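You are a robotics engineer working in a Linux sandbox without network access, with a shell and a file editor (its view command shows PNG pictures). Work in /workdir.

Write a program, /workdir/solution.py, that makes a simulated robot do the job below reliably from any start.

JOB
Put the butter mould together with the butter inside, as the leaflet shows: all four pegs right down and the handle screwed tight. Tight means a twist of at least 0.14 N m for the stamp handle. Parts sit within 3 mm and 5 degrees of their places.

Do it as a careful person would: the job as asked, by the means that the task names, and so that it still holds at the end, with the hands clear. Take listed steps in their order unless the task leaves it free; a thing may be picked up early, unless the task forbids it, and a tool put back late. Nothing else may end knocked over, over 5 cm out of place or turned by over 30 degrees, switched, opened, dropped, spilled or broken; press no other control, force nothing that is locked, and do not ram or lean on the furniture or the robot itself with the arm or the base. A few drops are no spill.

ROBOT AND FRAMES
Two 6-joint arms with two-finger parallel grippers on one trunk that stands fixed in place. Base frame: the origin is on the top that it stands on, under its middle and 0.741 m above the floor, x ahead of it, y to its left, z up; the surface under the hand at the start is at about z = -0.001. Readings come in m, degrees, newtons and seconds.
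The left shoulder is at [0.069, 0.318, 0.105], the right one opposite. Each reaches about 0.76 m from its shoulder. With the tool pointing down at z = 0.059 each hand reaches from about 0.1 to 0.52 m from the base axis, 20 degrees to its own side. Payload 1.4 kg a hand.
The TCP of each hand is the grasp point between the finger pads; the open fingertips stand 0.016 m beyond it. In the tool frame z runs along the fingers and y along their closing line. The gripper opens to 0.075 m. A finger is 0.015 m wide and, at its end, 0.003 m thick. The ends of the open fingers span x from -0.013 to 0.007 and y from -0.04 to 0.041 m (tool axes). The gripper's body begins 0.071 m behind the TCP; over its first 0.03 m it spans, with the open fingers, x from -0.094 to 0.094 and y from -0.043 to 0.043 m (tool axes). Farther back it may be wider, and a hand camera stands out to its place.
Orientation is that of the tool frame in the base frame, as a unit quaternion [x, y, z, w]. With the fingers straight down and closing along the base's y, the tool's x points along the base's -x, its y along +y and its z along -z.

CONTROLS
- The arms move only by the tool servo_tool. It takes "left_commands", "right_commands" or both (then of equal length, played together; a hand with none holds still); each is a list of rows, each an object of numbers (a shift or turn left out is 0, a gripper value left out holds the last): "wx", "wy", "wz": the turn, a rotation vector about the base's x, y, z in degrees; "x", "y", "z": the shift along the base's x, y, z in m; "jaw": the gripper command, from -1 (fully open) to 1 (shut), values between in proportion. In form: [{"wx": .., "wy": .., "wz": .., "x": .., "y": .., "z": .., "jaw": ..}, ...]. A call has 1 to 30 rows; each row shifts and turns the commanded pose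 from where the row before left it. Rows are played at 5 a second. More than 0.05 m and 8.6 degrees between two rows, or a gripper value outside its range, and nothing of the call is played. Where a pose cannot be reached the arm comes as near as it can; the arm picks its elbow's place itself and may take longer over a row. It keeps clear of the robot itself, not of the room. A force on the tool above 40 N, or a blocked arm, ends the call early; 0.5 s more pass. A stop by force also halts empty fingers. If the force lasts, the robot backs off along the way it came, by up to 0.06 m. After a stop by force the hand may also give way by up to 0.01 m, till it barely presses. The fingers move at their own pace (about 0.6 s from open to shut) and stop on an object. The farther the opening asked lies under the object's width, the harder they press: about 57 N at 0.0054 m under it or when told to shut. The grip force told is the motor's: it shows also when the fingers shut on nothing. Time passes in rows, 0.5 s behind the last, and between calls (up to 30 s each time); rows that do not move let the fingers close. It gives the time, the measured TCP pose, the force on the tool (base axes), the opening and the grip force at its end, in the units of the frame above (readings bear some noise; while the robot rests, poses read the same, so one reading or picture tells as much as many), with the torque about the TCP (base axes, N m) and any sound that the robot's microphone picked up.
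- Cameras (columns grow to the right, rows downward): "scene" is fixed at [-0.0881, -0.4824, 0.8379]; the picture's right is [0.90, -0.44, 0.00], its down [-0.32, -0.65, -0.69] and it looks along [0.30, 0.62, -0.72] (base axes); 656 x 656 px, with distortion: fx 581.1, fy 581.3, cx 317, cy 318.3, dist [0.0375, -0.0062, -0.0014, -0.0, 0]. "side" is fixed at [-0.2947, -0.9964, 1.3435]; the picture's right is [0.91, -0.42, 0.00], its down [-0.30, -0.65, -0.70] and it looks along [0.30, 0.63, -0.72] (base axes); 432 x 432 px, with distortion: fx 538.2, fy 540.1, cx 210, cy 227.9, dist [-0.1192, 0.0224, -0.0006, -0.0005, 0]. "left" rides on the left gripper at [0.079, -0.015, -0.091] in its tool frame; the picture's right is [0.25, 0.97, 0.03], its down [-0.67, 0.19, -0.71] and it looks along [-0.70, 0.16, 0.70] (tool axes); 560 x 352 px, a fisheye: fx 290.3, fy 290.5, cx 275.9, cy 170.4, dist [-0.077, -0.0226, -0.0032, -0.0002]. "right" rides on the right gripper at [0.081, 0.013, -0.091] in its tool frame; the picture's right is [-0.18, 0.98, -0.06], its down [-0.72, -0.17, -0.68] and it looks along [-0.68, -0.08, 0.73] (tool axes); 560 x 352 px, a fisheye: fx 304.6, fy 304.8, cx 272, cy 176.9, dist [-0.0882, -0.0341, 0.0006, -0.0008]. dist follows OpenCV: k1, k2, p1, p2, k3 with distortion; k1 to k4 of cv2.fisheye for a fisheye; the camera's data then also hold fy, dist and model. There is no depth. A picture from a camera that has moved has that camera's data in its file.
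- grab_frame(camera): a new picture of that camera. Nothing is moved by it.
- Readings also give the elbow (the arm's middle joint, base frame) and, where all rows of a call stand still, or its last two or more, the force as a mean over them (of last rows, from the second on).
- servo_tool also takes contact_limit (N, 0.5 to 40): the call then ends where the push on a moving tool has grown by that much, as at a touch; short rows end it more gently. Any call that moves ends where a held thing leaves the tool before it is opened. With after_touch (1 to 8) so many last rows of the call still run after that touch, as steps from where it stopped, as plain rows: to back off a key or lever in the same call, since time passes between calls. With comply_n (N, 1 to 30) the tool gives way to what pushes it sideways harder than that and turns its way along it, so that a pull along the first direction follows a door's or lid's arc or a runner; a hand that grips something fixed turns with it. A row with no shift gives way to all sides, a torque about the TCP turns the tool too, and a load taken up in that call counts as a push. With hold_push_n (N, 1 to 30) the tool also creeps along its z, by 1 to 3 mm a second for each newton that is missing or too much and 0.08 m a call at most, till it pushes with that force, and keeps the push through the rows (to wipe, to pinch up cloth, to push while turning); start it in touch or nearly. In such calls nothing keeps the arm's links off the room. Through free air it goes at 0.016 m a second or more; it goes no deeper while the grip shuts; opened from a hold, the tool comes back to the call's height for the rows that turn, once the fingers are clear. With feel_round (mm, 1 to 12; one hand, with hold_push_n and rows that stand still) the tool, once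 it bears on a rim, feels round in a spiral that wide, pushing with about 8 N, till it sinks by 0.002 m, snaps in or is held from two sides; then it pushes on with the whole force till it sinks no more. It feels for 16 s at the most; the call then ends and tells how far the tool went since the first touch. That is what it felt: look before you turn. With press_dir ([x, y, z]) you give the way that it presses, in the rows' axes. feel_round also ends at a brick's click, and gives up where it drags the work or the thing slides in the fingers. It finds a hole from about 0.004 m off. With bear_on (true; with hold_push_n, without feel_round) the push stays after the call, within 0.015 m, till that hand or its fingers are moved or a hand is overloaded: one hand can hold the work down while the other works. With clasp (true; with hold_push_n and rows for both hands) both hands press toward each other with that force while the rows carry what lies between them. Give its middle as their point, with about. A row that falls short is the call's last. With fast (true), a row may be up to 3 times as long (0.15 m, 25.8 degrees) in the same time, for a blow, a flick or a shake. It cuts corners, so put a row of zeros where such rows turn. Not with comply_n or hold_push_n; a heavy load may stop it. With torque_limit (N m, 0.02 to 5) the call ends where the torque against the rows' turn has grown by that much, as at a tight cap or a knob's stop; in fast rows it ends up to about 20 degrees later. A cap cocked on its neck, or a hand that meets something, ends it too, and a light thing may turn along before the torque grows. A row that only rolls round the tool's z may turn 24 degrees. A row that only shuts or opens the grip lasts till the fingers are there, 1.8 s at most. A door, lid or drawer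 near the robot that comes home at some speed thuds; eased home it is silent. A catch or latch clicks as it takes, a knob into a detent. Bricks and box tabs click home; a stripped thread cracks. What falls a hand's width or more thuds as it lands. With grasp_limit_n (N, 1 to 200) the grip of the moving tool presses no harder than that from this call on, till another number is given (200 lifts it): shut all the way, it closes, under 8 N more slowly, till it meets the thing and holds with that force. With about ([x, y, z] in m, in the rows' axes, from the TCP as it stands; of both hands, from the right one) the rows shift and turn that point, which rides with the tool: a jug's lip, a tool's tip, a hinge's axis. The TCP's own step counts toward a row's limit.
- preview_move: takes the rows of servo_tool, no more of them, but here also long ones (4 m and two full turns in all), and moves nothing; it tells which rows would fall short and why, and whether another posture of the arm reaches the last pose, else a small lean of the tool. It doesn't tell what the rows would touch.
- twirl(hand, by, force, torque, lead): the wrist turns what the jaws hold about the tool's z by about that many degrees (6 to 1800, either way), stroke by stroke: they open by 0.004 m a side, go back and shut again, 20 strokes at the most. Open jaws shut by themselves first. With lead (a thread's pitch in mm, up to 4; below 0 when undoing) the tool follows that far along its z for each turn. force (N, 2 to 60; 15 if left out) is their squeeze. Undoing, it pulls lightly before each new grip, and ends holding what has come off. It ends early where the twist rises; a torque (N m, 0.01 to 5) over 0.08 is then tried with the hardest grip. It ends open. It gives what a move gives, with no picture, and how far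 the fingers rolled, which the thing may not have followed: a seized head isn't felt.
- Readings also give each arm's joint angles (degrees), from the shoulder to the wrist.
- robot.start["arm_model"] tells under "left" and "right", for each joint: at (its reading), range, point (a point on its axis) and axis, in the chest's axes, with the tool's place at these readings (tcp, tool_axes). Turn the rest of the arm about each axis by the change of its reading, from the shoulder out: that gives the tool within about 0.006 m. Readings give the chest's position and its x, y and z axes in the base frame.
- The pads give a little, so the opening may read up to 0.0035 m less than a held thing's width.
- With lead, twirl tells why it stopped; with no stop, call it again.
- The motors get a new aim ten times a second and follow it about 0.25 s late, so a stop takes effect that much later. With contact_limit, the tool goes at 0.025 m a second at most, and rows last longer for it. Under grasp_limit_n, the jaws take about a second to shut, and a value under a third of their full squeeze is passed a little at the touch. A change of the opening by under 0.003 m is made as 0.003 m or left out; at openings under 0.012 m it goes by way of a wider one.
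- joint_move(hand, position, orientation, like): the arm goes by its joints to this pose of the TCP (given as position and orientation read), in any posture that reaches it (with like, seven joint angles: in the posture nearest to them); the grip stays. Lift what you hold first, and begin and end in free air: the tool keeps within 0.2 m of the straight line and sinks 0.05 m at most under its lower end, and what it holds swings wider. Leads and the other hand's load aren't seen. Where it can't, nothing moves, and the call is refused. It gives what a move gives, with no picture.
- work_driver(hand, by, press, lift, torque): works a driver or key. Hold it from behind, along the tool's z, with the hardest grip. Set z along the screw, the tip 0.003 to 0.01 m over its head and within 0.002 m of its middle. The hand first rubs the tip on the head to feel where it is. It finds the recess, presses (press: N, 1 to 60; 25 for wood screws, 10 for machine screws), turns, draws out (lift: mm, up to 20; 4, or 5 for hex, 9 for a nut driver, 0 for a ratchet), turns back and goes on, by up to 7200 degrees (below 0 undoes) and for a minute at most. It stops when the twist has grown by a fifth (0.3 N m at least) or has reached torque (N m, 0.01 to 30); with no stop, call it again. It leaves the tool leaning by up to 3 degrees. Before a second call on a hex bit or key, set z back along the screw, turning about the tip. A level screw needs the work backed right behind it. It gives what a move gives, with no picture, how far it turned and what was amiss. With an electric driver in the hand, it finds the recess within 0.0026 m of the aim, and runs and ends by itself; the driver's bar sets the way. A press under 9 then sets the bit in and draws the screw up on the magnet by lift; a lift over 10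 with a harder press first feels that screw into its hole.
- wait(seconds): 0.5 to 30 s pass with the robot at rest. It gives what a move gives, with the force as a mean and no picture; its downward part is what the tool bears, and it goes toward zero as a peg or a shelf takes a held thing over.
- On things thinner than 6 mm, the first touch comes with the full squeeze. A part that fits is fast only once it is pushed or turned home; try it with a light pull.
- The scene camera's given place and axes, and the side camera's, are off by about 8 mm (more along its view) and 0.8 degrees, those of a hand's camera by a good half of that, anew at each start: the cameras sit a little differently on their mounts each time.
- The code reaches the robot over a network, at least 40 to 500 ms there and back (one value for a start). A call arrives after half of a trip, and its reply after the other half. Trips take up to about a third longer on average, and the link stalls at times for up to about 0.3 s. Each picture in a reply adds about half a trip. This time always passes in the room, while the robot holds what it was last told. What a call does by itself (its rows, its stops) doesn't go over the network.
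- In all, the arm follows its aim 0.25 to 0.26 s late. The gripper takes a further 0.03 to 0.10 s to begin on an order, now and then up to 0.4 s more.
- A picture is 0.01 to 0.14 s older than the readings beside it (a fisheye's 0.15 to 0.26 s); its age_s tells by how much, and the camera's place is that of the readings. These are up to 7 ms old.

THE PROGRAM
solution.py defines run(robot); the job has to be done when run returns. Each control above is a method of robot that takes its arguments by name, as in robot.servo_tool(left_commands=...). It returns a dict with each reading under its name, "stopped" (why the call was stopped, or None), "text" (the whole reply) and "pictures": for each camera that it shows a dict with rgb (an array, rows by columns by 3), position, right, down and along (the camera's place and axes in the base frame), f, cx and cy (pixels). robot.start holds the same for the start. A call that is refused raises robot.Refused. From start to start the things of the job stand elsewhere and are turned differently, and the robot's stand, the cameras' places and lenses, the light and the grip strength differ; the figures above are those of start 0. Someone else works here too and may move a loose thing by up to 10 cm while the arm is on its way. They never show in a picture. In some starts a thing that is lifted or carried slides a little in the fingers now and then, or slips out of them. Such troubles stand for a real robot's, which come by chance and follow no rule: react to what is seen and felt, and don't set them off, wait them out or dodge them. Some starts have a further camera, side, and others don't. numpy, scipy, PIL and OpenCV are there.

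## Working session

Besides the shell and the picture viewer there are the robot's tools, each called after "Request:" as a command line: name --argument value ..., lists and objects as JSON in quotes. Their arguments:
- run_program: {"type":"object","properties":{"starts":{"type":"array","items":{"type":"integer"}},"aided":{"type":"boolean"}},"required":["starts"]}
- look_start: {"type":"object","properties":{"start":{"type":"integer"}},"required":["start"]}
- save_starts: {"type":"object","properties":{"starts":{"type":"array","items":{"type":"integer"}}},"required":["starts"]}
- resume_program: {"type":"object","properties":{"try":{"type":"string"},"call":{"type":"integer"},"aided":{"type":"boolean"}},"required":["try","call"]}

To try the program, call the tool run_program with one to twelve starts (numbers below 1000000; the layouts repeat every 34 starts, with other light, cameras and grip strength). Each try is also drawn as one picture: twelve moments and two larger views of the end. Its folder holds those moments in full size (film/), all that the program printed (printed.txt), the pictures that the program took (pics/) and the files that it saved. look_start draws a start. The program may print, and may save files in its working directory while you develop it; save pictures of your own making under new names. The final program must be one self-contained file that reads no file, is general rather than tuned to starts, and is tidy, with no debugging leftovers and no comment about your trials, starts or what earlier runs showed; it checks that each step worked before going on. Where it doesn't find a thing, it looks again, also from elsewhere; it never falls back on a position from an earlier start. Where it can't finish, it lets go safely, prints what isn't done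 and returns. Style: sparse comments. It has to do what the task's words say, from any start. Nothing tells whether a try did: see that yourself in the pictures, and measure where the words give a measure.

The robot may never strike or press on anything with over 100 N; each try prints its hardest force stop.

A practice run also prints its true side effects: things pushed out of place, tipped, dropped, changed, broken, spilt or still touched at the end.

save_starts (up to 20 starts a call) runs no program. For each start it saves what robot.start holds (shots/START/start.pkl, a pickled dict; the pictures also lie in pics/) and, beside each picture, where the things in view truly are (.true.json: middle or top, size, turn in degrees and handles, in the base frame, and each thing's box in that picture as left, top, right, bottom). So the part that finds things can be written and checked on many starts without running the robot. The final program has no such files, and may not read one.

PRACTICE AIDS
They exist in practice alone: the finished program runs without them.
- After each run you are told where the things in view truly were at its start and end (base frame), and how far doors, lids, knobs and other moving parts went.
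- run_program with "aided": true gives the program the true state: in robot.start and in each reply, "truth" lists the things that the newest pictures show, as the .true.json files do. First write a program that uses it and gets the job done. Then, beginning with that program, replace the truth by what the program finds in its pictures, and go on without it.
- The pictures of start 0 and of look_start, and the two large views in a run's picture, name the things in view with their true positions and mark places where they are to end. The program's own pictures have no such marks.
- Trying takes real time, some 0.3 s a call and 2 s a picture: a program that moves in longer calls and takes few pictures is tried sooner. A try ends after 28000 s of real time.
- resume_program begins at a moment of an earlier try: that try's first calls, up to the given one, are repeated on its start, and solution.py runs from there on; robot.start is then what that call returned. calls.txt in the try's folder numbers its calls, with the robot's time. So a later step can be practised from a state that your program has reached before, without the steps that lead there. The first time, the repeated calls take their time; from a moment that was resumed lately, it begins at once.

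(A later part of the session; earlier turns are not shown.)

```bash
cd /workdir && cat src/k_plan.py src/e_arm.py
```

```text
# ---------------------------------------------------------------- choosing a hand and a grasp

ASKEW = 100  # the cost of a grasp that is only good for moving a part to a better place


def holds(points, tilts, skews=(0,), cost=0, swing=0):
    """Grasps at points of a part, the better points first, tilted about the closing line and skewed across it."""
    return [(pose(point, rot(X * skew) @ rot(Z * swing)), tilt, cost + rank / 2 + (point[0] / 45) ** 4 + abs(skew) / 3)
            for rank, point in enumerate(points) for skew in skews for tilt in tilts]


class Handling:
    """How a kind of part is taken. Grasps are tool poses in the part's frame; turns leave the part as it is."""

    def __init__(self, kind, size, weight, draw, options, symmetry=180, tilt=(0, 20), flip=None):
        self.kind, self.size, self.weight, self.draw, self.symmetry = kind, size, weight, draw, symmetry
        flips = [pose()] + ([pose(Z * flip, rot(X * 180))] if flip else [])
        self.turns = np.array([F @ turn(Z * a) for F in flips for a in range(0, 360, symmetry)])
        grasps, costs = [], []
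        for turned, (T, lean, cost) in itertools.product(self.turns, options):
            end_on = np.exp(-((lean + 42) / 16) ** 2) * (symmetry < 180)  # the camera looks along a round part
            grasps.append(turned @ T @ pose(R=rot(Y * lean) @ DOWN) @ pose(-PAD))
            costs.append(cost + ((lean - tilt[0]) / tilt[1]) ** 2 + 8 * end_on)
        self.grasps, self.costs = np.array(grasps), np.array(costs)
        self.widths = np.resize([self.width(grasp) for grasp in grasps[:len(options)]], len(grasps))

    def width(self, grasp):
        """The opening at which the fingers meet the part."""
        between = np.mgrid[-4:5:4, -36.5:37, -4:5:4].reshape(3, -1).T
        return 2 * abs(between[SHAPES[self.kind].distance(apply(grasp, PAD + between)) < 0, 1]).max() + 1


EDGEWISE = (holds([(x, -4.5, 32) for x in (35, 10, 47, -25)], (0, 15, 30), [90], ASKEW)
            + holds([(x, -7, 32) for x in (35, 10, 47, -25)], (0, -20, -40), [90], ASKEW + 2))
BY_TENON = holds([(72, -3, 32), (78, -5, 32)], range(-40, 61, 20), [90], ASKEW + 6)
BY_MORTISES = holds([(0, -5, z) for z in (31, 33)], (0, -15, 15), [90], ASKEW + 14, 90)
BY_STUD = [hold for swing in range(0, 180, 30) for hold in holds([(0, 0, 26.5)], range(-50, 31, 10), swing=swing)]
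BY_FLANKS = holds([(x, 0, z) for z in (4, 0) for x in (-25, 25)], (130, 140, 150, 180), cost=ASKEW)
CROSSWISE = [hold for x, tilts in ((4, (90, 110, 130)), (-4, [-90]), (-6.3, (-110, -130)))
             for hold in holds([(x, 0, z) for z in (50, 38, 63)], tilts, cost=ASKEW)]
HANDLING = {how.kind: how for how in (
    Handling("long side", 14, 0.8, 16, holds([(-18, 0, 44), (5, 0, 44), (30, 0, 44), (-44, 0, 48), (-66, 0, 36)],
                                             range(-60, 41, 10)) + EDGEWISE + BY_TENON, flip=64),
    Handling("end piece", 12, 0.55, 16, holds([(-8, 0, 47), (-16, 0, 50), (4, 0, 48), (56, 0, 50), (-56, 0, 52)],
                                              range(-60, 31, 10)) + EDGEWISE + BY_MORTISES, flip=64),
    Handling("peg", 14, 0.05, 34, holds([(0, 0, 60)], range(-60, 41, 10)) + holds([(6.3, 0, 57)], (50, 60), cost=3)
             + holds([(-2.5, 0, 55)], (-50, -60, -68), cost=3) + CROSSWISE, 30, tilt=(-2, 16)),
    Handling("peg holder", 50, 2, 4, holds([(x, 0, 26) for x in (0, -46, 46)], range(-30, 31, 10))),
    Handling("butter", 52, 2.2, 10, holds([(0, 0, 35)], range(-50, 31, 10))
             + holds([(0, 0, 27)], range(-50, 31, 10), (-10, 10, -20, 20), ASKEW)
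             + holds([(12, -6, 22)], (0, 20, 40), [90], ASKEW), tilt=(-10, 9), flip=44),
    Handling("stamp", 12, 0.6, 10, BY_STUD + BY_FLANKS, tilt=(0, 17)),
    Handling("handle", 34, 0.2, 10, holds([(0, 0, 36)], range(-135, 136, 5))
             + holds([(0, 0, 36)], range(-135, 136, 5), (-25, 25, -45, 45), ASKEW), 30, tilt=(0, 45)))}

# For each kind: how far out it meets the rim, how well it is aimed, how it may lie once seated, and how it has to.
FITS = {
    "long side": (11.5, (0.9, 0.5, 1.2, 1.5, 1, 0.4), (3, 0.7, 0.1, 0.3, 0.1, 0.6), (6, 2.5, 2, 3, 2, 2.5)),
    "end piece": (34, (1.5, 0.8, 0.5, 0.6, 1.5, 0.7), (3, 0.8, 0.1, 0.1, 0.3, 1.5), (2.5, 2.5, 2, 2, 3, 3)),
    "peg": (30, (0.5, 0.5, 1, 1.2, 1.2, 10), (0.5, 0.5, 0.2, 1, 1, 0), (2.5, 2.5, 2, 5, 5, 180)),
    "butter": (54, (0.6, 0.5, 2, 1, 1.2, 1), (1.5, 1.5, 0.2, 0.2, 0.2, 1.5), (6, 6, 4, 6, 5, 6)),
    "stamp": (10, (0.5, 0.6, 1.2, 1.5, 1.2, 0.5), (1.5, 1.5, 0.2, 0.3, 0.3, 2), (3.5, 3.5, 2.5, 4, 3, 4.5)),
    "handle": (5.5, (0.5, 0.5, 1, 1.5, 1.5, 10), (0.5, 0.5, 0.5, 1, 1, 0), (2.5, 2.5, 3, 6, 6, 180)),
    "table": (0, (4, 4, 2, 2, 2, 6), None, None),
}
AIMS = np.mgrid[-4.5:4.6:0.25, -3:3.1:0.25].reshape(2, -1).T  # along and across the line of sight


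class Seat:
    """A place for a kind of part on a base, or on the table. The part comes from the side that way points to."""

    def __init__(self, kind, base, T, way=Z, part=None):
        self.kind, self.base, self.T, self.way, self.part = kind, base, T, way, part
        self.rim, self.aim, self.spread, self.allowed = FITS[kind if base else "table"]
        self.root, self.via, self.filled = base and base.root(), self, False
        self.bias = np.zeros(3)  # what touch has shown the pictures to be off by
        self.beyond = 2.5 if way[2] else 3.5  # how far past the seat a push is aimed
        self.outward = X * np.sign(T[0, 3]) * (kind == "peg" and base is not None)  # away from the end piece
        self.blocked = []  # where the part has met the rim
        self.fall = 40 if base and kind == "butter" else 0  # the fingers do not fit in beside the butter

    def frame(self):
        return self.base.world() if self.base else pose()

    def tool(self, shift, lean=0 * Z):
        return self.frame() @ pose(self.T[:3, 3] + self.bias + shift, rot(lean) @ self.T[:3, :3]) @ inv(self.part.T)

    def miss(self):
        T = inv(self.frame()) @ self.part.world()
        return np.r_[T[:3, 3] - self.T[:3, 3], rotvec(T[:3, :3] @ self.T[:3, :3].T)]

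    def out(self):
        return self.miss()[:3] @ self.way

    def aside(self):
        return self.miss()[:3] - self.way * self.out() - self.bias

    def entered(self):
        upright, twisted = norm(self.miss()[3:5]) < 12, HANDLING[self.kind].symmetry == 180 and abs(self.miss()[5]) > 20
        return -8 < self.out() < max(self.rim - 3, 3.3) and norm(self.aside()) < 7 and upright and not twisted

    def sight(self):
        """From the hand's camera to the part that the hand holds."""
        arm = self.part.parent
        return (self.part.world() - arm.world() @ arm.mount)[:3, 3] @ self.frame()[:3, :3]

    def likeliest(self):
        """The best aim that is left. The pictures are least sure along the line of sight."""
        across, scale = unit(np.cross(self.way, self.sight())), 0.4 if self.fall else 1
        aims = scale * AIMS @ (np.cross(across, self.way), across)
        odds = np.exp(-0.5 * norm(AIMS / (2.1, 1.2)) ** 2) * (aims[:, 2] > -0.5)
        for spot in self.blocked:
            odds *= 1 - 0.7 * np.exp(-(norm(aims - spot) / 1.5 / scale) ** 4)
        return aims[odds.argmax()]

    def drifts(self):
        """The poses to which a side or an end piece may have slid."""
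        if self.kind == "long side":
            return [pose(X * shift) @ self.T for shift in range(-24, 25, 6)]
        return [pose(self.way * shift) @ self.T @ turn(Z * yaw) for shift in range(0, 31, 6) for yaw in (0, -6, 6)]

    def snagged(self):
        """The butter tips in the fingers where an end of it meets the rim. The aim then shifts away from that end."""
        tipped = np.sign(self.miss()[4]) if self.fall and abs(self.miss()[4]) > 6 else 0
        self.bias[0] = np.clip(self.bias[0] + 1.8 * tipped, -3.6, 3.6)
        return tipped != 0


def from_feet(points):
    """How far points are from the feet of the arms and of the pole."""
    return np.min([norm((points - foot)[..., :2]) for foot in (Z, *FOOT.values())], 0)


def edgewise(grasp):
    return abs(grasp[..., 2, 1]) > 0.9


def upward(tool):
    """The steepest way along the pads."""
    return unit(Z - tool[..., :3, 1] * tool[..., 2:3, 1])


def lifted(tool, by):
    tool = tool.copy()
    tool[..., :3, 3] += by * upward(tool)
    return tool


class Planner(Lookout):
    def __init__(self, robot):
        super().__init__(robot)
        self.daring = 0  # how much of its margin round things the hand gives up

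    def strains(self, arm, part, tools, shifts, opening, beside=None):
        """The cost of each tool pose, moved through these shifts; infinite where it cannot be done."""
        cost, most = np.zeros(len(tools)), min(1 + self.daring / 2, 4) if part.kind == "butter" else 4
        postures = [arm.solve(pose(shift) @ tools) for shift in shifts]
        for q in postures:
            spare = arm.spare(q)
            lean = (0.5 - spare[:, 3]).clip(0, most)  # leaning the tool a little relieves the wrist
            spare = (spare + np.outer(lean, np.eye(6)[3])) / (6, 6, 6, 3, 10, 6)
            strain = ((2 - spare).clip(0) ** 2).sum(1) / 2 + (q[:, 4] / 45) ** 2 + 4 * lean
            cost += np.where(spare.min(1) > 0.15, strain, np.inf)
        beside = self.other(arm).parking if beside is None else beside
        for q, margin in zip(postures + [None], (0, 0, 10)):
            able = np.isfinite(cost)
            if able.any():
                q = q[able] if not margin else arm.reach(lifted(tools[able], 60))
                room = self.clearance(arm, q, opening, [part], beside=beside) - margin + self.daring
                cramped = (1 - arm.own_room(q, *arm.balls(q, opening)) / 25).clip(0) ** 2 * 8
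                cost[able] += np.where(room > 0, (1 - room / 6).clip(0) ** 2 * 4 + cramped, np.inf)
        return cost / len(shifts)

    def grasps(self, arm, part, at, beside=None):
        """The different grasps by which an arm can take a part from a pose, and their costs."""
        how = HANDLING[part.kind]
        tools, openings = at @ how.grasps, how.widths + 8
        usable = (abs(tools[:, 2, 1]) < (0.88 if how.symmetry == 180 else 0.35)) & (tools[:, 2, 2] < -0.3)
        cost = np.full(len(tools), np.inf)
        for opening in np.unique(openings[usable]):
            chosen = usable & (openings == opening)
            cost[chosen] = self.strains(arm, part, tools[chosen], [0 * Z, how.draw * Z], opening, beside)
        alike = (cost + how.costs).reshape(len(how.turns), -1)
        best = (alike.argmin(0) * alike.shape[1] + np.arange(alike.shape[1]))[np.isfinite(alike.min(0))]
        return how.grasps[best], alike.ravel()[best]

    def carry(self, arm, part, grasps, costs, seat):
        """The cheapest way for one arm to bring a part to a seat: cost, grasp, the part's turn."""
        how, frame = HANDLING[part.kind], seat.frame()
        if not len(grasps):
            return np.inf, None, None
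        tools = (frame @ seat.T @ how.turns[:, None] @ grasps).reshape(-1, 4, 4)
        shifts = np.outer((seat.fall, seat.rim + 4), frame[:3, :3] @ seat.way)
        cost = self.strains(arm, part, tools, shifts, how.size + 6)
        if seat.outward.any():  # a peg has to pass over the end piece
            q = arm.solve(pose(Z * 56) @ tools)
            cost -= arm.spare(q)[:, 3].clip(None, 0) * np.where(q[:, 1] < -20, 1.2, 0.3)
        sunk = ((grasps @ arm.mount)[:, 2, 3] < -21) & bool(seat.base)  # the camera would not see over the walls
        cost = cost.reshape(len(how.turns), -1) + np.where(edgewise(grasps) | sunk, np.inf, costs * (1 if seat.base else 0.3))
        if not np.isfinite(cost.min()):
            return np.inf, None, None
        turned, grasp = np.unravel_index(cost.argmin(), cost.shape)
        far = norm(FOOT[arm.hand] - tools[0, :3, 3])
        unsteady = far / 300 + (max(far - 380, 0) / 40) ** 2 * (seat.fall > 0)
        return cost.min() + unsteady, grasps[grasp], how.turns[turned]

    def direct(self, part, at, seat):
        """The cheapest way for either arm to bring a part from a pose to a seat: cost, grasp, arm."""
        options = [(*self.carry(arm, part, *self.grasps(arm, part, at), seat)[:2], arm) for arm in self.tuned]
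        cost, grasp, arm = min(options, key=first)
        return cost if cost < ASKEW else np.inf, grasp, arm

    def allot(self, seats):
        """Shares out the loose parts among seats of a kind so that none is hard to do. Gives the first seat's."""
        parts = [t for t in self.things if t.kind == seats[0].kind and t.root() is not self.board]
        if len(parts) == 1:
            return parts[0]
        costs = np.array([[min(self.direct(part, part.world(), seat)[0], 50) for part in parts] for seat in seats])
        return parts[linear_sum_assignment(costs ** 2)[1][0]]

    def free_spots(self, part, count=8):
        spots = np.mgrid[140:500:30, -330:331:30, 0:1].reshape(3, -1).T.astype(float)
        room = self.distance(spots + Z * 10, [part], table=False) - part.shape.radius
        room = np.minimum(room, from_feet(spots) - 170)
        merit = np.where(room > 8, np.minimum(room, 60) - norm(spots - (300, 0, 0)) / 8, -np.inf)
        for _ in range(count):
            if np.isfinite(merit.max()):
                yield spots[merit.argmax()]
                merit[norm(spots - spots[merit.argmax()]) < 85] = -np.inf

    def stopover(self, part, choices, seat):
        """The best place on the table for changing the grasp, given each arm's grasps: cost, grasp, arm, place."""
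        best = np.inf, None, None, None
        for spot, rest in itertools.product(self.free_spots(part), RESTS[part.kind]):
            for yaw in range(0, HANDLING[part.kind].symmetry if rest[2, 2] > 0.9 else 360, 30):
                place = Seat(part.kind, None, flat(*spot, yaw) @ rest, part=part)
                cost, grasp, arm = min(((*self.carry(arm, part, *hold, place)[:2], arm) for arm, hold in choices.items()),
                                       key=first)
                if cost < best[0]:
                    cost += min(1.5 * self.direct(part, place.T, seat)[0], 60 + norm(spot - (300, 0, 0)) / 10)
                if cost < best[0]:
                    best = cost, grasp, arm, place
        return best

    def meeting(self, giver, seat):
        """The best posture in which to hold out a part to the other hand, and that hand's grasp."""
        part, taker, best = giver.held, self.other(giver), (np.inf, None, None)
        turns = attitudes(itertools.product((0, -35, 35, 180, -145, 145), (0, -30, 30, -65, 65), range(0, 360, 30)))
        places = np.array([pose((x, y, 210), R) @ pose(-part.shape.centre) for R in turns for x in (230, 330) for y in (-90, 0, 90)])
        postures = giver.solve(places @ inv(part.T))
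        for k in np.flatnonzero(giver.spare(postures).min(1) > 8) if taker in self.tuned else ():
            effort = (postures[k, 4] / 45) ** 2 + 3 * abs(places[k, 2, 0])
            if effort < best[0] and self.clearance(giver, postures[[k]], 75, load=giver.cargo(), beside=taker.parking) > 35:
< truncated lines 256-285 >
... (10, 0, -118, 14), (45, 0, -110, 16)])
LINK_BALLS = [(3, (68, 0, 0), 46), (3, (0, 0, 74), 48), (2, (-70, 0, 0), 42), (2, (-140, 0, 0), 42),
              (2, (-200, 0, -10), 50), (1, (0, 0, 0), 52), (1, (0, 0, -70), 42), (1, (0, 0, -130), 36),
              (1, (0, 0, -190), 40), (0, (0, 0, 0), 48), (0, (-20, 0, -60), 48)]


class Trouble(Exception):
    pass


class Lost(Trouble):
    def __init__(self, thing):
        super().__init__(f"the {thing.kind} is not where it was")
        self.thing = thing


def true_pose(hand, errors, q):
    zero, sag, sine, cosine, foot, tool, _ = errors
    q = q + zero + sag * weight_torques(hand, q) + sine * np.sin(q * RAD) + cosine * (np.cos(q * RAD) - 1)
    return pose(FOOT[hand]) @ twist(foot) @ pose(-FOOT[hand]) @ forward(hand, q) @ twist(tool)


def reading_shift(hand, errors):
    return (true_pose(hand, errors, REST) - forward(hand, REST))[:3, 3] + errors[6, :3]


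class Arm:
    """Poses are in the base frame, shifted so that the table's top is at z = 0."""

    def __init__(self, robot, hand):
        self.robot, self.hand = robot, hand
        self.outward = 1 if hand == "left" else -1
        self.parking = TUCKED + (65 * self.outward, 0, 0, 0, 0, 0)
        self.errors = ERROR_MEAN
        self.slack = pose()  # what the latest picture adds to the model
        self.way = np.zeros(6)  # where each joint stands in its play
        self.doubt = np.full(6, 0.1)  # variance of the command as it is known here
        self.shy = 5.0  # how far it keeps from the robot's body
        self.load = self.grip_width = 0.0
        self.held = self.mount = None
        self.blind = 0  # how many pictures in a row have not shown what is held
        self.note(robot.start)
        self.command = self.read

    def note(self, reply):
        self.reply = reply
        position, orientation, width = [reply[f"{self.hand}_{name}"] for name in ("position", "orientation", "width")]
        self.read = pose(np.multiply(position, 1000), Rotation.from_quat(orientation).as_matrix())
        self.width, self.torque = width * 1000, reply[f"{self.hand}_torque"][2]
        self.squeeze = reply[f"{self.hand}_grasp_force"]
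        self.shift = reading_shift(self.hand, self.errors)
        self.motors = self.angles(self.read)

    def angles(self, read):
        return inverse(self.hand, pose(-self.shift) @ read)

    @property
    def q(self):
        return self.motors - PLAY * self.way

    def place(self, q):
        return self.slack @ true_pose(self.hand, self.errors, q)

    def world(self):
        return self.place(self.q)

    def solve(self, T):
        zero = self.errors[0]
        q = inverse(self.hand, T) - zero
        for _ in range(3):
            q = inverse(self.hand, T @ np.linalg.inv(self.place(q)) @ forward(self.hand, q + zero)) - zero
        return q

    def reading(self, q):
        return pose(self.shift) @ forward(self.hand, q)

    def spare(self, q):
        """How far the joints are from their ends. The controller checks them for the pose as read, too."""
        both = np.array([q, inverse(self.hand, self.reading(q))])
        return np.minimum(both - LOW, HIGH - both).min(0)

    def bounded(self, q):
        ends = LOW - (1, 1, 4, 1, 1, 1), HIGH + 1
        return self.angles(forward(self.hand, inverse(self.hand, self.reading(np.clip(q, *ends))).clip(*ends)))

    def reach(self, T):
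        """Like solve, but leans the tool outward or draws it inward where the wrist or the elbow is at its end."""
        T, tip = T.copy(), self.held.T[:3, 3] if self.held else PAD
        q = self.solve(T)
        pinned = ((q[..., 1:2] + 30) / 12).clip(0, 1)  # close to the foot, the tip cannot keep its place
        for _ in range(12):
            elbow, wrist = (0.5 - self.spare(q)[..., 2:4]).clip(0, 20).T
            if max(elbow.max(), wrist.max()) < 0.3:
                break
            swing, before = spin(Z, q[..., 0]), T[..., :3, :3] @ tip
            T[..., :3, :3] = swing @ spin(Y, -0.6 * wrist) @ spin(Z, -q[..., 0]) @ T[..., :3, :3]
            T[..., :3, 3] += pinned * (before - T[..., :3, :3] @ tip) + swing[..., 0] * (elbow * np.sign(q[..., 2]))[..., None]
            q = self.solve(T)
        return q

    def jacobian(self, tip):
        """Motion of a point of the tool for one degree of each joint."""
        places, axes, _ = joint_lines(self.hand, self.q + self.errors[0])
        return np.vstack([np.cross(axes, apply(self.world(), tip) - places).T * RAD, axes.T])

    def strain(self, force):
        """How far the command has to lead the joints for the tool to exert a force."""
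        return force @ self.jacobian(PAD)[:3] / RAD / 1000 / STIFFNESS

    def balls(self, q, width):
        fingers = [(FINGER_BALLS + (0, width / 2, 0, 0)) * (1, side, 1, 1) for side in SIGNS]
        local = np.vstack(fingers + [HAND_BALLS, np.r_[apply(self.mount, -8 * Z), 20]])
        tool = self.place(q)
        links = skeleton(self.hand, q + self.errors[0])
        centres = [local[:, :3] @ tool[:, :3, :3].swapaxes(1, 2) + tool[:, None, :3, 3]]
        centres += [(links[:, i, :3] @ np.r_[at, 1])[:, None] for i, at, _ in LINK_BALLS]
        return np.concatenate(centres, 1), np.r_[local[:, 3], [r for *_, r in LINK_BALLS]]

    def own_room(self, q, centres, radii):
        """How far the arm's balls are from the stand and from its own links. The controller also shuns the feet."""
        hand = slice(0, -len(LINK_BALLS))
        links = norm(centres[:, hand, None] - centres[:, None, -5:]) - radii[hand, None] - radii[-5:]
        stand = STAND.distance(centres[:, :-2]) - radii[:-2]
        feet = norm(self.reading(q)[:, None, :3, 3] - list(FOOT.values())) - 102
        return np.min([links.min((1, 2)), stand.min(1), feet.min(1)], 0) - self.shy

    def cargo(self):
        return apply(self.held.T, self.held.shape.outposts) if self.held else None

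    def calibrate(self, sightings, board, spread):
        """Fits the errors to tool poses seen from the board. Returns the board's pose and their misfits."""
        reads, ways, seen, weights = [np.array(a) for a in zip(*sightings)]

        def unpack(x):
            return ERROR_MEAN + ERROR_SPREAD * x[3:].reshape(-1, 6), board @ flat(*x[:2] * spread, 0, x[2] * spread / 5)

        def misfit(x):
            errors, placed = unpack(x)
            q = inverse(self.hand, pose(-reading_shift(self.hand, errors)) @ reads) - PLAY * ways
            D = np.linalg.inv(placed @ seen) @ true_pose(self.hand, errors, q)
            return np.r_[np.einsum("nij,nj->ni", weights, np.c_[D[:, :3, 3], rotvec(D[:, :3, :3])]).ravel(), x]

        result = least_squares(misfit, np.zeros(3 + ERROR_MEAN.size), method="lm", ftol=1e-3)
        self.errors, board = unpack(result.x)
        self.slack = pose()
        self.note(self.reply)
        return board, norm(result.fun[:6 * len(reads)].reshape(-1, 6))

    def servo(self, rows, **options):
        before = self.motors
        self.note(self.robot.servo_tool(**{f"{self.hand}_commands": rows}, **options))
        self.way = (self.way + (self.motors - before) / 0.17).clip(-1, 1)
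        done = not self.reply["stopped"] and "short" not in self.reply["text"]
        if "robot's body" in self.reply["text"]:
            self.shy += np.clip(self.own_room(self.q[None], *self.balls(self.q[None], self.width))[0] + 4, 0, 20)
        if not done:
            self.command, self.doubt = self.read, np.full(6, 0.1 if self.reply["stopped"] else 4.0)
            if not self.reply["stopped"]:
                self.reset()
        if self.held and (self.width < self.grip_width / 2 or self.squeeze < 1):
            raise Lost(self.let_go())
        return done

    def reset(self):
        """A row that fell short leaves the command unknown. A move by the joints sets it anew."""
        with contextlib.suppress(self.robot.Refused):
            place = {name: self.reply[f"{self.hand}_{name}"] for name in ("position", "orientation")}
            self.note(self.robot.joint_move(hand=self.hand, **place))
            self.doubt = np.full(6, 0.3)

    def play(self, joints, **options):
        """Commands these joint angles, a row each. Tells whether all were played."""
        rows, poses = [], [self.command]
        for T in self.reading(self.bounded(joints)):
            step = np.r_[T[:3, 3] - poses[-1][:3, 3], rotvec(T[:3, :3] @ poses[-1][:3, :3].T)]
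            count = int(max(norm(step[:3]) / 48, norm(step[3:]) / 8.4)) + 1
            step /= count
            for rest in range(count - 1, -1, -1):
                rows.append(dict(zip(("x", "y", "z", "wx", "wy", "wz"), np.r_[step[:3] / 1000, step[3:]].tolist())))
                poses.append(pose(T[:3, 3] - rest * step[:3], rot(-rest * step[3:]) @ T[:3, :3]))
        for row in range(0, len(rows), 30):
            self.command = poses[min(row + 30, len(rows))]
            if not self.servo(rows[row:row + 30], **options):
                return False
        return True

    def follow(self, path, pace=30.0, free=True, urge=0.0, **options):
        """Moves through joint angles at pace mm a row, leading each joint by its friction."""
        if self.spare(np.array(path)).min() < -12:
            raise Trouble("the arm does not reach there")
        corners = np.vstack([self.q, path])
        tools = forward(self.hand, corners)
        steps = []
        for a, b, A, B in zip(corners, corners[1:], tools, tools[1:]):
            d = offset(A, B)
            count = int(max(norm(d[:3]), 4.2 * norm(d[3:]), 4.2 * abs(b - a).max()) / pace) + 1
            steps += list(np.linspace(a, b, count + 1)[1:])
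        anchor, lead, run, joints = corners[0], np.zeros(6), np.zeros(6), []
        for q in self.bounded(steps):
            moved = (q - anchor) * (abs(q - anchor) > 0.12)
            run = np.where(moved * run < 0, 0, run) + moved
            anchor, lead = anchor + moved, np.sign(run) * (LAG + PLAY)
            joints += [q + lead] if joints else [corners[0] + lead, q + lead]
        carry = self.strain(Z * self.load)
        if not self.play(np.array(joints + joints[-1:]) + carry + urge, **options):
            return False
        self.way = np.where(abs(run) > 0.8, np.sign(run), self.way)
        if free and self.q[2] > -40:
            most = 0.4 + 2 * np.sqrt(self.doubt)
            surplus = (self.angles(self.command) - self.motors - np.sign(run) * LAG - carry).clip(-most, most)
            gain = self.doubt / (self.doubt + 0.06) * (abs(run) > 1.1 + most)
            self.command = self.reading(self.angles(self.command) - gain * surplus)
            self.doubt = self.doubt * (1 - gain) + 0.001
            self.surplus = surplus * (gain > 0)  #DEV
        return True

    def line(self, goal, pace=6.0, free=True):
        start = self.world()
        d = offset(start, goal)
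        shares = np.linspace(0, 1, int(max(norm(d[:3]), 3 * norm(d[3:])) / pace * 1.1) + 2)[1:]
        return self.follow(self.reach(np.array([start @ twist(d * s) for s in shares])), 1.5 * pace, free)

    def push(self, goal, pace, patience):
        """Works toward a pose in touch with things. Joints that fall behind are led farther."""
        start, urge = self.world(), np.zeros(6)
        d, way = offset(start, goal), unit((goal - start)[:3, 3])
        for share in np.linspace(0, 1, int(norm(d[:3]) / pace) + 2)[1:]:
            aim = start @ twist(d * share)
            q = self.solve(aim)
            for _ in range(patience):
                if not self.follow([q], 3, False, urge):
                    return False
                urge = (urge + 0.8 * (q - self.q) * (abs(q - self.q) > 0.3)).clip(-MOST_LEAD, MOST_LEAD)
                log("  push", self.miss(aim, PAD), urge, self.reply[self.hand + "_force"])  #DEV
                if (aim - self.world())[:3, 3] @ way < 2.2:
                    break
            else:
                return False
        return True

    def dip(self, tip, depth):
        """The turn of the shoulder that lowers a point of the tool. One joint alone moves it smoothly."""
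        return np.eye(6)[1] * depth / -self.jacobian(tip)[2, 1]

    def step(self, change, urge=0.0):
        """Turns some joints by a little. The others are left unstrained, so that their friction holds them."""
        way = np.sign(change)
        aim = np.where(way != 0, self.q + change + way * (BREAKAWAY + PLAY), self.motors)
        aim = aim + self.strain(Z * self.load) + urge
        return self.play(np.array([(self.angles(self.command) + aim) / 2, aim, aim, aim]))

    def relax(self):
        self.step(np.zeros(6))

    def miss(self, goal, tip):
        T = self.world()
        return np.r_[apply(goal, tip) - apply(T, tip), rotvec(goal[:3, :3] @ T[:3, :3].T)]

    def settle(self, goal, tolerance, tip=(0, 0, 0), axes=np.eye(3), tries=8):
        """Brings a point of the tool within a tolerance along and about some axes, moving as few joints as will do."""
        scale = np.kron(np.eye(2), axes.T) / np.asarray(tolerance, float)[:, None]
        urge = np.zeros(6)
        for _ in range(tries):
            miss, J = scale @ self.miss(goal, tip), scale @ self.jacobian(tip)
            if abs(miss).max() < 1:
                return True
            options, spare = [], self.spare(self.q).clip(0)
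            ends = np.where(self.q < (LOW + HIGH) / 2, (-spare, HIGH - self.q), (LOW - self.q, spare))
            for chosen in list(itertools.product((0, 1), repeat=6))[1:]:
                A = J * chosen
                change = np.linalg.solve(A.T @ A + 0.02 * np.eye(6), A.T @ miss)
                change = change.clip(*ends) * chosen
                options.append((norm(miss - A @ change) ** 2 + 0.15 ** 2 * (A * A).sum(), change))
            before, change = self.q, min(options, key=first)[1]
            if not self.step(change, urge):
                break
            short = before + change - self.q
            urge = (urge + 0.5 * short * (abs(short) > 0.25)).clip(-0.7, 0.7)
        return abs(scale @ self.miss(goal, tip)).max() < 1

    def open(self, width=75.0, rows=2, **options):
        self.servo([{"jaw": float(np.clip(1 - width / 37.5, -1, 1))}] * rows, **options)

    def grip(self, force=200, width=0.0):
        self.open(width, 4, grasp_limit_n=force)
        self.grip_width = self.width

    def grip_softly(self, width):
        """The opening bounds the squeeze, since the force limit may be passed at the touch."""
        wide = min(self.width, width + 12)
        for under in (2, 2.6, 3.2, 4):
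            self.open(wide)
            self.grip(5, width - under)
            log("soft", self.width, self.squeeze)  #DEV
            if self.squeeze > 3.4:
                return

    def let_go(self):
        part, self.held, self.load, self.blind = self.held, None, 0.0, 0
        if part and part.parent is self:
            part.rest(None, part.world())
        return part
```

```bash
cd /workdir && sed -n '250,262p' src/k_plan.py && sed -n '1,25p' src/e_arm.py && cat src/i_survey.py
```

```text
        turns = attitudes(itertools.product((0, -35, 35, 180, -145, 145), (0, -30, 30, -65, 65), range(0, 360, 30)))
        places = np.array([pose((x, y, 210), R) @ pose(-part.shape.centre) for R in turns for x in (230, 330) for y in (-90, 0, 90)])
        postures = giver.solve(places @ inv(part.T))
        for k in np.flatnonzero(giver.spare(postures).min(1) > 8) if taker in self.tuned else ():
            effort = (postures[k, 4] / 45) ** 2 + 3 * abs(places[k, 2, 0])
            if effort < best[0] and self.clearance(giver, postures[[k]], 75, load=giver.cargo(), beside=taker.parking) > 35:
                grasps, costs = self.grasps(taker, part, places[k], postures[k])
                costs = costs + effort
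                if costs.min(initial=ASKEW) < min(best[0], ASKEW):
                    onward = self.carry(taker, part, grasps, costs, seat)[:2], (costs.min() + 25, grasps[costs.argmin()])
                    best = min([best] + [(*option, postures[k]) for option in onward], key=first)
        return best[2], best[1]


# ---------------------------------------------------------------- one arm

LAG = np.array([0.4, 0.95, 0.9, 0.75, 0.75, 0.65])  # a moving joint trails its command by this much
BREAKAWAY = np.array([0.5, 1.0, 1.0, 0.85, 0.8, 0.6])
PLAY = np.array([0.17, 0.06, 0.02, 0.02, 0.05, 0.04])
MOST_LEAD = np.array([1, 1, 1, 5, 5, 2])
STIFFNESS = np.array([80, 80, 80, 10, 10, 10]) * RAD
TUCKED = np.array([0, -14, -14, -8, 0, 0.0])
REST = np.array([0, 25.4, -16.3, -8.4, 0, 0])  # the posture in which the position reads true

# An arm's errors by row: joint zeros, sag per N m, sine and cosine terms, foot, tool, reading at rest.
ERROR_MEAN = np.array([[0, 0, 0, 0, 0, 0], [0, 0.03, 0.02, 0.23, 0.05, 0], [0, 0, 0, 0, 0, 0], [0, 0, 0, 0, 0, 0],
                       [0, 0, 5, 0, -0.5, 0], [0, 0, 0, 0, 0, 0], [0, 0, -5, 0, 0, 0]])
ERROR_SPREAD = np.array([[1, 1.5, 1.5, 4, 4, 4], [0, 0.05, 0.05, 0.15, 0.15, 0], [0.7] * 6, [0.7] * 6,
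                         [2, 2, 6, 0.5, 0.6, 0], [0.6, 0.6, 0.6, 0.2, 0.2, 0.2], [2, 2, 6, 0, 0, 0]])

# Balls (x, y, z, radius) that cover a finger, the rest of the hand, and the links by their number.
FINGER_BALLS = np.array([(2.5, 1, 12, 3), (-5.5, 1.5, 10, 3), (1, 2.5, 2, 4.5), (-12, 3, 2, 4), (0, 4, -11, 5.5),
                         (-21, 4, -7, 4.5), (-30, 6, -17, 6), (-3, 8, -30, 9), (-41, 9, -31, 9), (-55, 13, -48, 12),
                         (-85, 13, -60, 12), (-6, 13, -56, 12), (-30, 13, -52, 12)])
HAND_BALLS = np.array([(x, y, -84, 25) for x in (-18, -70) for y in (-40, 0, 40)]
                      + [(-44, 0, -115, 36), (-44, 0, -160, 38), (10, 0, -118, 14), (45, 0, -110, 16)])
LINK_BALLS = [(3, (68, 0, 0), 46), (3, (0, 0, 74), 48), (2, (-70, 0, 0), 42), (2, (-140, 0, 0), 42),


# ---------------------------------------------------------------- looking round

TABLE = np.array([(x, y) for x in range(50, 810, 150) for y in range(-750, 760, 150)])
GROUND = np.mgrid[-200:900:12, -900:900:12, 0:1].T[0]
HAUNTS = np.array([(x, y, 15) for x in range(60, 620, 180) for y in range(-630, 640, 180)])
YAWS = {"leaflet": range(0, 360, 12), "board": range(0, 180, 10), "rack": range(0, 360, 10), "jar": [0],
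        "peg holder": range(0, 180, 10), "handle": range(0, 360, 20), "peg": range(0, 360, 15)}
FIXED, RAW, TUNED = (5, 0.5), (8, 3), (1.5, 0.4)  # how far off a camera's pose may be
WIDE, NARROW = (18, 10, 5, 3), (8, 4, 3)
IN_HAND = np.array([1.2, 0.4, 0.8, 0.7, 2, 0.7])

# The poses in which a part rests on a level face.
RESTS = {
    "long side": [pose()],
    "end piece": [pose()],
    "peg": [pose(Z * 7) @ turn(Y * 90) @ pose(-Z * 34)],
    "butter": [pose()],
    "stamp": [pose()],
    "handle": [pose(Z * 16.2) @ turn(Y * 85) @ pose(-Z * 25), pose()],
}


def tumbles(part, height):
    """The ways in which a part may have come to lie or lean on something so high, as turns about its middle."""
    if part.kind in ("peg", "handle"):
        angles = [(0, pitch, yaw) for pitch in range(0, 181, 22)
                  for yaw in np.linspace(0, 360, int(1 + 26 * np.sin(pitch * RAD)), endpoint=False)]
    else:
        angles = itertools.product(range(0, 360 if part.kind == "stamp" else 180, 30), (0, -20, 20, -50, 50, 90), range(0, 180, 12))
    corners = part.shape.points - part.shape.centre
    return [pose(Z * (height - (corners @ R[2]).min() - part.shape.centre[2]), R) for R in attitudes(angles)]


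def toppled(shape, T):
    """The pose turned about the middle, so that the face under the middle lies level."""
    planes, centre = Solid(shape.points).planes, apply(T, shape.centre)
    face = T[:3, :3] @ planes[(planes[:, :3] @ T[2, :3] / (planes @ np.r_[shape.centre, 1])).argmax(), :3]
    return pose(centre, rot(unit(np.cross(Z, face)) * angle(face, -Z))) @ pose(-centre) @ T


def assemblage(kind):
    """A thing as it rests on the table, with what it holds."""
    root = Thing(kind, pose())
    if kind == "rack":
        return [root] + [Thing(plate, pose((0, y, 10)), root, (4, 0.6, 0.3, 2, 0.3, 0.7)) for plate, y, _ in SLOTS]
    if kind == "peg holder":
        return [root] + [Thing("peg", pose((x, 0, 6)), root, (0.7, 0.7, 0.3, 1.2, 1.2, 0)) for x in (-69, -23, 23, 69)]
    return [root]


def around(point):
    return point[:2] + np.array(list(itertools.product((-65, 65), repeat=2)))


def leeway(root, shift, yaw):
    """A loose part may lie on something. What has been found level is taken to stay so."""
    give = min(shift, 3) * (root.kind in RESTS)
    tilt = give * (abs(root.T[2, :3]).max() < 0.9999)
    return shift, shift, give, tilt, tilt, yaw


class Lookout(Scene):
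    def __init__(self, robot):
        super().__init__(robot)
        self.tuned = []
        self.board = None
        balls = [arm.balls(arm.q[None], arm.width) for arm in self.arms]
        rings = [ring(r + 20, 0) + c for centres, radii in balls for c, r in zip(centres[0], radii)]
        self.ground = np.vstack(rings + [ring(125, 0) + foot for foot in FOOT.values()])[:, :2]

    def doubt(self, view):
        return FIXED if not view.arm else TUNED if view.arm in self.tuned else RAW

    def make_way(self, arm):
        if not self.other(arm).held:
            self.park(self.other(arm))

    def note_table(self, view):
        """Widens the known part of the table by what a view shows. Beyond it there may be a wall."""
        share, inside = view.picture.sample(paint_shares(view)["table"].astype(np.float32), apply(inv(view.eye()), GROUND))
        seen = inside & (share > 0.7) & (unit(view.eye()[:3, 3] - GROUND)[..., 2] > 0.3)
        self.ground = np.vstack([self.ground, GROUND[cv2.erode(seen.astype(np.uint8), np.ones((3, 3))) > 0, :2]])
        self.walls = ConvexHull(self.ground).equations
        return view

    def sweep(self):
        """Pictures of the whole table, from high above it and from the fixed cameras."""
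        def roomy(q):
            return self.clearance(arm, q[None], 75)[0] > 10

        views = []
        for camera, data in self.robot.start["pictures"].items():
            self.note_table(View(data, self.arms, next((a for a in self.arms if a.hand == camera), None)))
        for arm in self.arms:
            arm.parking = TUCKED + arm.q * (1, 0, 0, 0, 0, 1)
            arm.follow([arm.parking])
            self.note_table(self.view(arm.hand))
        for arm in self.arms:
            for swing, width in ((-65, 75), (-25, 8), (15, 75), (55, 30)):
                postures = TUCKED + arm.outward * np.array([(swing - less, 0, 0, 0, 30, -90) for less in (0, 15, 30)])
                for q in list(filter(roomy, postures))[:1]:
                    arm.open(width)
                    self.travel(arm, q)
                    views.append(self.note_table(self.view(arm.hand)))
            arm.open()
            arm.parking = next(filter(roomy, TUCKED + np.outer(range(65, -11, -15), np.eye(6)[0]) * arm.outward), arm.parking)
            log("parking", arm.parking, len(views))  #DEV
            self.park(arm)
        return views + [self.note_table(self.view(camera)) for camera in self.robot.start["pictures"] if camera not in HANDS]

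    def fit_mount(self, arm, views):
        """Corrects the hand camera's place by where it sees the fingers."""
        def tools(mount, reaches):
            for view in views:
                nodes = gripper(Node(None, inv(mount), spread=(4, 0.2)), view.width, traced=True)
                fit(view.picture, nodes, reaches)
                yield nodes[2].support + nodes[3].support, nodes[0]

        best = max(tools(arm.mount, (30, 20, 10, 5, 3)), key=first)[1].T
        shifts = [offset(best, tool.T) for _, tool in tools(inv(best), (5, 3, 3))]
        arm.mount = inv(best @ twist(np.median(shifts, 0)))

    def face(self, point, near, slant=0):
        """Turns a hand's camera on a point from a new place, the line of sight changed by slant. Gives the arm, or None."""
        def sameness(q):
            before, after = (arm.place(np.array([arm.q, q])) @ arm.mount)[:, :3, 3] - point
            return abs(angle(before, after) - slant) + angle(after, Z) / 4 if slant else abs(norm(q - arm.q) - 40)

        for arm in sorted(self.tuned or self.arms, key=lambda a: (not a.held, norm(FOOT[a.hand] - point))):
            self.make_way(arm)
            if not arm.held and arm.width < 70:
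                arm.open()
            for q in sorted(self.viewpoints(arm, point, near, 12 + 3 * slant), key=sameness):
                if self.route(arm, q, 40) is not None:
                    self.travel(arm, q, 40)
                    return arm
        return None

    def glimpse(self, point, near, slant=0):
        arm = self.face(point, near, slant)
        return [self.view(arm.hand)] if arm else []

    def find(self, views, family, spots, least, yaws=None):
        """Moves the family to where the views show it best. Tells whether they do."""
        root, others = family[0], [t for t in self.things if t not in family]
        before, leads = root.T, []
        turns = [turn(Z * yaw) for yaw in yaws or YAWS.get(root.kind, range(0, 180, 12))]
        for view, root.T in itertools.product(views, RESTS.get(root.kind, [before])):
            leads += [(score, move @ root.T, view) for score, move in proposals(view, family, others, spots, turns)[:3]]
        best = None
        top = (0, 0)  #DEV
        for score, root.T, view in sorted(leads, key=first, reverse=True)[:12]:
            spreads = {**dict.fromkeys(family), root: leeway(root, 15, 8)}
            match = Match(view, others + family, spreads, self.doubt(view), (14, 8, 5, 3))
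            top = max(top, (score, match.support(*family)), key=sum)  #DEV
            if score + match.support(*family) > least:
                least, best = score + match.support(*family), match
        root.T = before
        if best:
            best.accept()
        log("find", root.kind, bool(best), "%.2f+%.2f" % top, root.centre(), best and best.view.arm and best.view.arm.hand, error(root))  #DEV
        return best is not None

    def confirm(self, family, yaws=None):
        """Tells whether a closer view shows the family at the same place."""
        root = family[0]
        for _ in range(2):
            before = root.centre()
            views = self.glimpse(before, 190 + root.shape.radius)
            if self.find(views, family, [before[:2]], 1.2, yaws) and norm(root.centre() - before) < 35:
                return True
        return False

    def hunt(self, family, points, yaws=None):
        """Looks at one point after the other until the family is found."""
        return any(self.find(self.glimpse(point, 250 + family[0].shape.radius), family, around(point), 1.2, yaws)
                   and self.confirm(family, yaws) for point in points)

    def align(self, view, others):
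        """Corrects a view by the things that it shows, and marks where it has none of their edges."""
        spreads = {t: t.spread if t.parent else leeway(t, 1.5, 0.6) for t in others if t.kind not in ("leaflet", "jar")}
        match = Match(view, others, spreads, TUNED, NARROW)
        view.slack = match.tool() @ inv(view.unslacked())
        view.strange = np.ones(view.picture.rgb.shape[:2], np.float32)
        for node in filter(lambda node: node.shape, match.shapes):
            u, v = view.picture.project(trace(view.picture, node, match.shapes, 1.0)[0])[0].round().astype(int).T
            view.strange[v, u] = 0
        view.strange = cv2.erode(view.strange, np.ones((3, 3)))

    def grounded(self, part, T, view):
        """The pose moved along the line of sight until the part touches something."""
        depths = np.arange(-60, 31)
        shifts = np.outer(depths, unit(apply(T, part.shape.centre) - view.eye()[:3, 3]))
        gaps = self.distance(apply(T, part.shape.outposts) + shifts[:, None], [part]).min(1)
        return pose(shifts[(abs(gaps) + abs(depths) / 6).argmin()]) @ T

    def leads(self, view, part, point):
        """The likeliest poses of a fallen part near a point, not all of them at one place."""
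        def ray(T):
            return unit(apply(T, part.shape.centre) - view.eye()[:3, 3])

        others, leads, found = [t for t in self.things if t is not part], [], []
        for spots, height in ((around(point), 8), ([self.board.centre()[:2]], 84)):
            if norm(spots[0] - point[:2]) < 200:
                found += proposals(view, [Thing(part.kind, pose())], others, spots, tumbles(part, height), view.strange)
        for _, T in sorted(found, key=first, reverse=True)[:300]:
            if len(leads) < 24 and sum(norm(ray(T) - ray(lead)) < 0.1 for lead in leads) < 10:
                leads.append(self.grounded(part, T, view))
        return leads

    def weigh(self, views, part, T, lying=False):
        """Fits a guess at a part's pose to one view after the other. Gives its merit, how many views show it, and the pose."""
        if lying:
            T = self.grounded(part, toppled(part.shape, T), views[0])
        scatter, matches = np.diag(np.square(level(12, 12, 0.01 if lying else 12))), []
        least = scatter / 150
        for view, reaches in [(view, (12, 6, 3)) for view in views] + [(view, (4, 3)) for view in views]:
            matches.append(Match(view, self.things, {part: scatter}, (2.5, 0.4), reaches, {part: T}))
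            T, pivot = matches[-1].pose(part), matches[-1].nodes[part].parent
            axes = np.kron(np.eye(2), pivot.T[:3, :3])
            scatter = axes @ pivot.scatter @ axes.T + least
        matches = matches[len(views):]
        counts = np.array([match.nodes[part].count for match in matches])
        merit = counts @ [match.merit(part) for match in matches] / (counts.sum() + 4) + 0.06 * lying
        afloat = abs(self.distance(apply(T, part.shape.outposts), [part]).min()) * (norm(offset(part.origin, T)[:5]) > 6)
        return merit - np.clip(afloat - 4, 0, 5) / 50, sum(match.support(part) > 0.5 for match in matches), T

    def recover(self, part, point):
        """Tells whether two views agree on a loose part near a point, however it lies."""
        views, guesses = [], [part.origin]
        for near in (260, 190, 190, 220):
            views = self.glimpse(point, near + part.shape.radius, 35) + views[:1]
            if not views:
                break
            self.align(views[0], [t for t in self.things if t is not part])
            fits = sorted((self.weigh(views, part, T) for T in guesses + self.leads(views[0], part, point)), key=first)
            merit, shown, T = max(fits + [self.weigh(views, part, T, True) for *_, T in fits[-4:]], key=first)
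            point, guesses = apply(T, part.shape.centre), [part.origin, T]
            log("recover", part.kind, "%.2f" % merit, shown, point, round(angle(T[:3, 2], Z)), error(Thing(part.kind, T)))  #DEV
            if merit < 0.6:
                break
            if merit > 0.72 and shown == 2:
                part.rest(None, T)
                return True
        return False

    def seek(self, root):
        """Finds a thing again that was moved or has fallen."""
        last = root.centre() * (1, 1, 0) + Z * 20
        points = [last] * 3 + sorted(HAUNTS, key=lambda point: norm(point - last))
        if root.kind in RESTS:
            found = any(self.recover(root, point) for point in points[1:10] + points)
        else:
            found = self.hunt(self.family(root), points, range(-40, 41, 8))
        if not found:
            raise Trouble(f"the {root.kind} is not to be found")

    def discover(self, views, kind):
        family = assemblage(kind)
        if not (self.find(views, family, TABLE, 1.15) and self.confirm(family) or self.hunt(family, sorted(HAUNTS, key=norm) * 2)):
            raise Trouble(f"the {kind} is not to be found")
        self.things += family
        return family[0]

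    def sight_board(self, arm, reaches):
        """The readings, the tool's pose as seen from the board, and its weights. None if the board is not seen."""
        view, board = self.view(arm.hand), self.board
        match = Match(view, self.things, {board: None}, (12, 4), reaches)
        if match.support(board) < 0.65:
            if not self.find([view], [board], around(board.centre()), 1.35, range(-40, 41, 8)):
                return None
            match = Match(view, self.things, {board: None}, (12, 4), (6, 3))
        scatter = match.slack.scatter + np.diag([0.4] * 3 + [0.15] * 3) ** 2
        return view.read, view.way, inv(board.T) @ match.tool(), np.linalg.inv(np.linalg.cholesky(scatter))

    def tune(self, arm):
        """Learns the arm's errors from views of the board. Two odd views in a row mean that the board was moved."""
        board, known = self.board, self.board.T
        self.make_way(arm)
        postures = self.viewpoints(arm, board.centre(), 235, 300)
        postures = postures[np.argsort(-postures[:, 1])[:max((postures[:, 1] > -32).sum(), 60)]]
        sightings, used, odd = [], [], 0
        for _ in range(min(28, len(postures))):
            apart = norm((postures[:, None] - (used or [np.median(postures, 0)])) / (1, 1, 1, 1, 1, 2.5)).min(1)
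            used.append(postures[apart.argmax() if used else apart.argmin()])
            path, before = self.route(arm, used[-1], 50), board.centre()
            if path is None or not arm.follow(path):
                continue
            sighting = self.sight_board(arm, (40, 25, 12, 6, 3, 3)[min(len(sightings), 2):])
            if not sighting:
                continue
            sightings = sightings * bool(norm(board.centre() - before) < 15) + [sighting]
            placed, misfits = arm.calibrate(sightings, board.T, 25)
            log("tune", arm.hand, misfits, placed[:3, 3], arm.errors[0])  #DEV
            odd = (odd + 1) * (misfits[-1] >= max(misfits.max(), 5))
            if misfits.max() > 5 and len(sightings) > 1:
                del sightings[misfits.argmax()]
                if odd == 2:
                    sightings, odd = [sighting], 0
                placed, _ = arm.calibrate(sightings, board.T, 25)
            board.T = placed
            if len(sightings) == 8:
                break
        if len(sightings) > 5:
            if self.tuned and norm(offset(known, board.T)) < 14:
                board.T, _ = arm.calibrate(sightings, known, 0.5)
            self.tuned.append(arm)

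    def survey(self):
        views = self.sweep()
        for arm in self.arms:
            self.fit_mount(arm, [view for view in views if view.arm is arm])
        for kind in ("leaflet", "jar", "tile"):
            family = assemblage(kind)
            self.things += family * self.find(views, family, TABLE, 1.25)
        behind = next((t.T[:2, 1] for t in self.things if t.kind == "leaflet"), X[:2])  # the leaflet has its back to the wall
        self.walls = self.walls[self.walls[:, :2] @ behind > 0.7]
        self.board = self.discover(views, "board")
        for arm in sorted(self.arms, key=lambda a: norm(FOOT[a.hand] - self.board.centre())):
            self.tune(arm)
        if not self.tuned:
            raise Trouble("no hand sees the board well enough")
        for thing in self.things[:-1]:
            self.find(views, [thing], [thing.centre()[:2]], 1.25)
        for kind in ("rack", "peg holder", "butter", "stamp", "handle"):
            self.discover(views, kind)

    def look(self, arm, root, wide=False, loose=()):
        """Updates a thing, what stands on it and what the hand holds from a new picture."""
        view, family, held = self.view(arm.hand), self.family(root), arm.held
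        spreads = {t: t.spread for t in family + self.family(held)}
        if root:
            spreads[root] = leeway(root, 6, 3) if wide else leeway(root, 1.5, 0.6)
        spreads.update(loose)
        match = Match(view, self.things, spreads, TUNED, WIDE if wide else NARROW)
        log("look", "%.2f" % match.support(*family), "slack", offset(pose(), match.slack.T), *["| %s %.2f/%d %s" % (t.kind, match.support(t), match.nodes[t].count, offset(t.T, match.pose(t))) for t in spreads if t is root or t is held or t in loose])  #DEV
        if root and match.support(*family) < 0.5:
            raise Lost(root)
        match.accept()
        arm.slack = view.slack
        if held:
            for enough, tilts in ((0.6, (0, -12, 12)), (0.42, (-24, 24, -36, 36))):
                slides = [pose(PAD + (x, 0, z), rot(Y * tilt)) @ pose(-PAD) @ held.T
                          for x, z, tilt in itertools.product((0, -5, 5), (0, 6), tilts)]
                self.refit(match, held, slides, IN_HAND * (3, 1, 4, 1, 3, 1), enough, 0.17 + 5 / (match.nodes[held].count + 5))
            arm.blind = (arm.blind + 1) * (match.support(held) < 0.42)
            if arm.blind:
                raise Lost(held)
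        return match

    def refit(self, match, part, guesses, spread, enough, margin):
        """Unless a match shows enough of a part, moves the part to a guess that the picture shows clearly better."""
        if match.support(part) < enough:
            best = max((Match(match.view, self.things, {part: spread}, None, (12, 6, 3), {part: T}) for T in guesses),
                       key=lambda other: other.support(part))
            log("slide? %s %.2f -> %.2f" % (part.kind, match.support(part), best.support(part)), offset(part.T, best.pose(part)), "TAKEN" * int(best.support(part) > max(match.support(part) + margin, 0.55)))  #DEV
            if best.support(part) > max(match.support(part) + margin, 0.55):
                part.rest(part.parent, best.pose(part), 1.5 * np.array(part.spread))
                match.nodes[part] = best.nodes[part]
```

```bash
cd /workdir && cat x13.py && cat sm.sh dv.sh && cat ed.py && ls runs | tail -14
```

```text
def experiment(robot):
    rng = np.random.default_rng(int(abs(robot.start["left_position"][0] * 1e5 + robot.start["right_position"][1] * 1e6)) + SEED)
    plan = dict(zip(rng.choice(PICKS, DROPS, replace=False).tolist(), rng.uniform(0.1, 1.1, DROPS).round(2).tolist()))
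    log("INJECT", plan)
    _travel, _play, _servo, state = Job.travel, Arm.play, Arm.servo, {}

    def travel(job, arm, *a, **k):
        if arm.held and len(job.seats) - 1 in plan:
            state["at"] = plan.pop(len(job.seats) - 1)
        return _travel(job, arm, *a, **k)

    def play(arm, joints, **k):
        if "at" in state:
            joints, state["open"] = joints[:max(int(state.pop("at") * len(joints)), 3)], True
        return _play(arm, joints, **k)

    def servo(arm, rows, **k):
        if state.pop("open", 0):
            log("DROP", arm.held.kind, arm.held.centre())
            rows[-min(2, len(rows))]["jaw"] = max(1 - (arm.width + 12) / 37.5, -1)
        return _servo(arm, rows, **k)
    Job.travel, Arm.play, Arm.servo = travel, play, servo
    _run(robot)


SEED, DROPS, PICKS = 2, 4, [0, 1, 2, 3, 5, 9, 10, 10]
for d in runs/$1; do echo "== $d"; grep -E "TROUBLE|DROP|LOST|SAYS|NOWAY|MEET|VERDICT|RESULT.*False|TAKEN|NUDGE|Traceback|END" $d/dev.txt | sed -E 's/ +/ /g; s/VERDICT//' | cut -c1-${2:-170} | awk -v n=${3:-14} '{a[NR]=$0} END{for(i=1;i<=NR;i++) if(i<=n||i>NR-2) print a[i]; if(NR>n+2) print "...",NR}'; done
# dv.sh RUN from to [width]
awk -v a=$2 -v b=$3 '{n=substr($1,2)+0; if(n>=a&&n<=b) print}' runs/$1/dev.txt | grep -vE "${5:-  push|CHECKPOINT}|N.\] None" | sed -E 's/ +/ /g; s/\[ /[/g; s/ \]/]/g; s/ [0-9]+s p/ p/' | cut -c1-${4:-200}
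import glob
def sub(f,a,b):
    f=glob.glob(f'/workdir/src/{f}_*.py')[0];s=open(f).read();assert s.count(a)==1,(f,a,s.count(a));open(f,'w').write(s.replace(a,b))
def between(f,a,b,new):
    f=glob.glob(f'/workdir/src/{f}_*.py')[0];s=open(f).read();assert s.count(a)==1,(f,a,s.count(a));i=s.index(a);j=s.index(b,i) if b else len(s);open(f,'w').write(s[:i]+new+s[j:])
026_start232
026_start235
027_start14
027_start16
027_start17
027_start18
027_start2
027_start20
027_start21
027_start22
027_start23
027_start24
027_start3
027_start7
```

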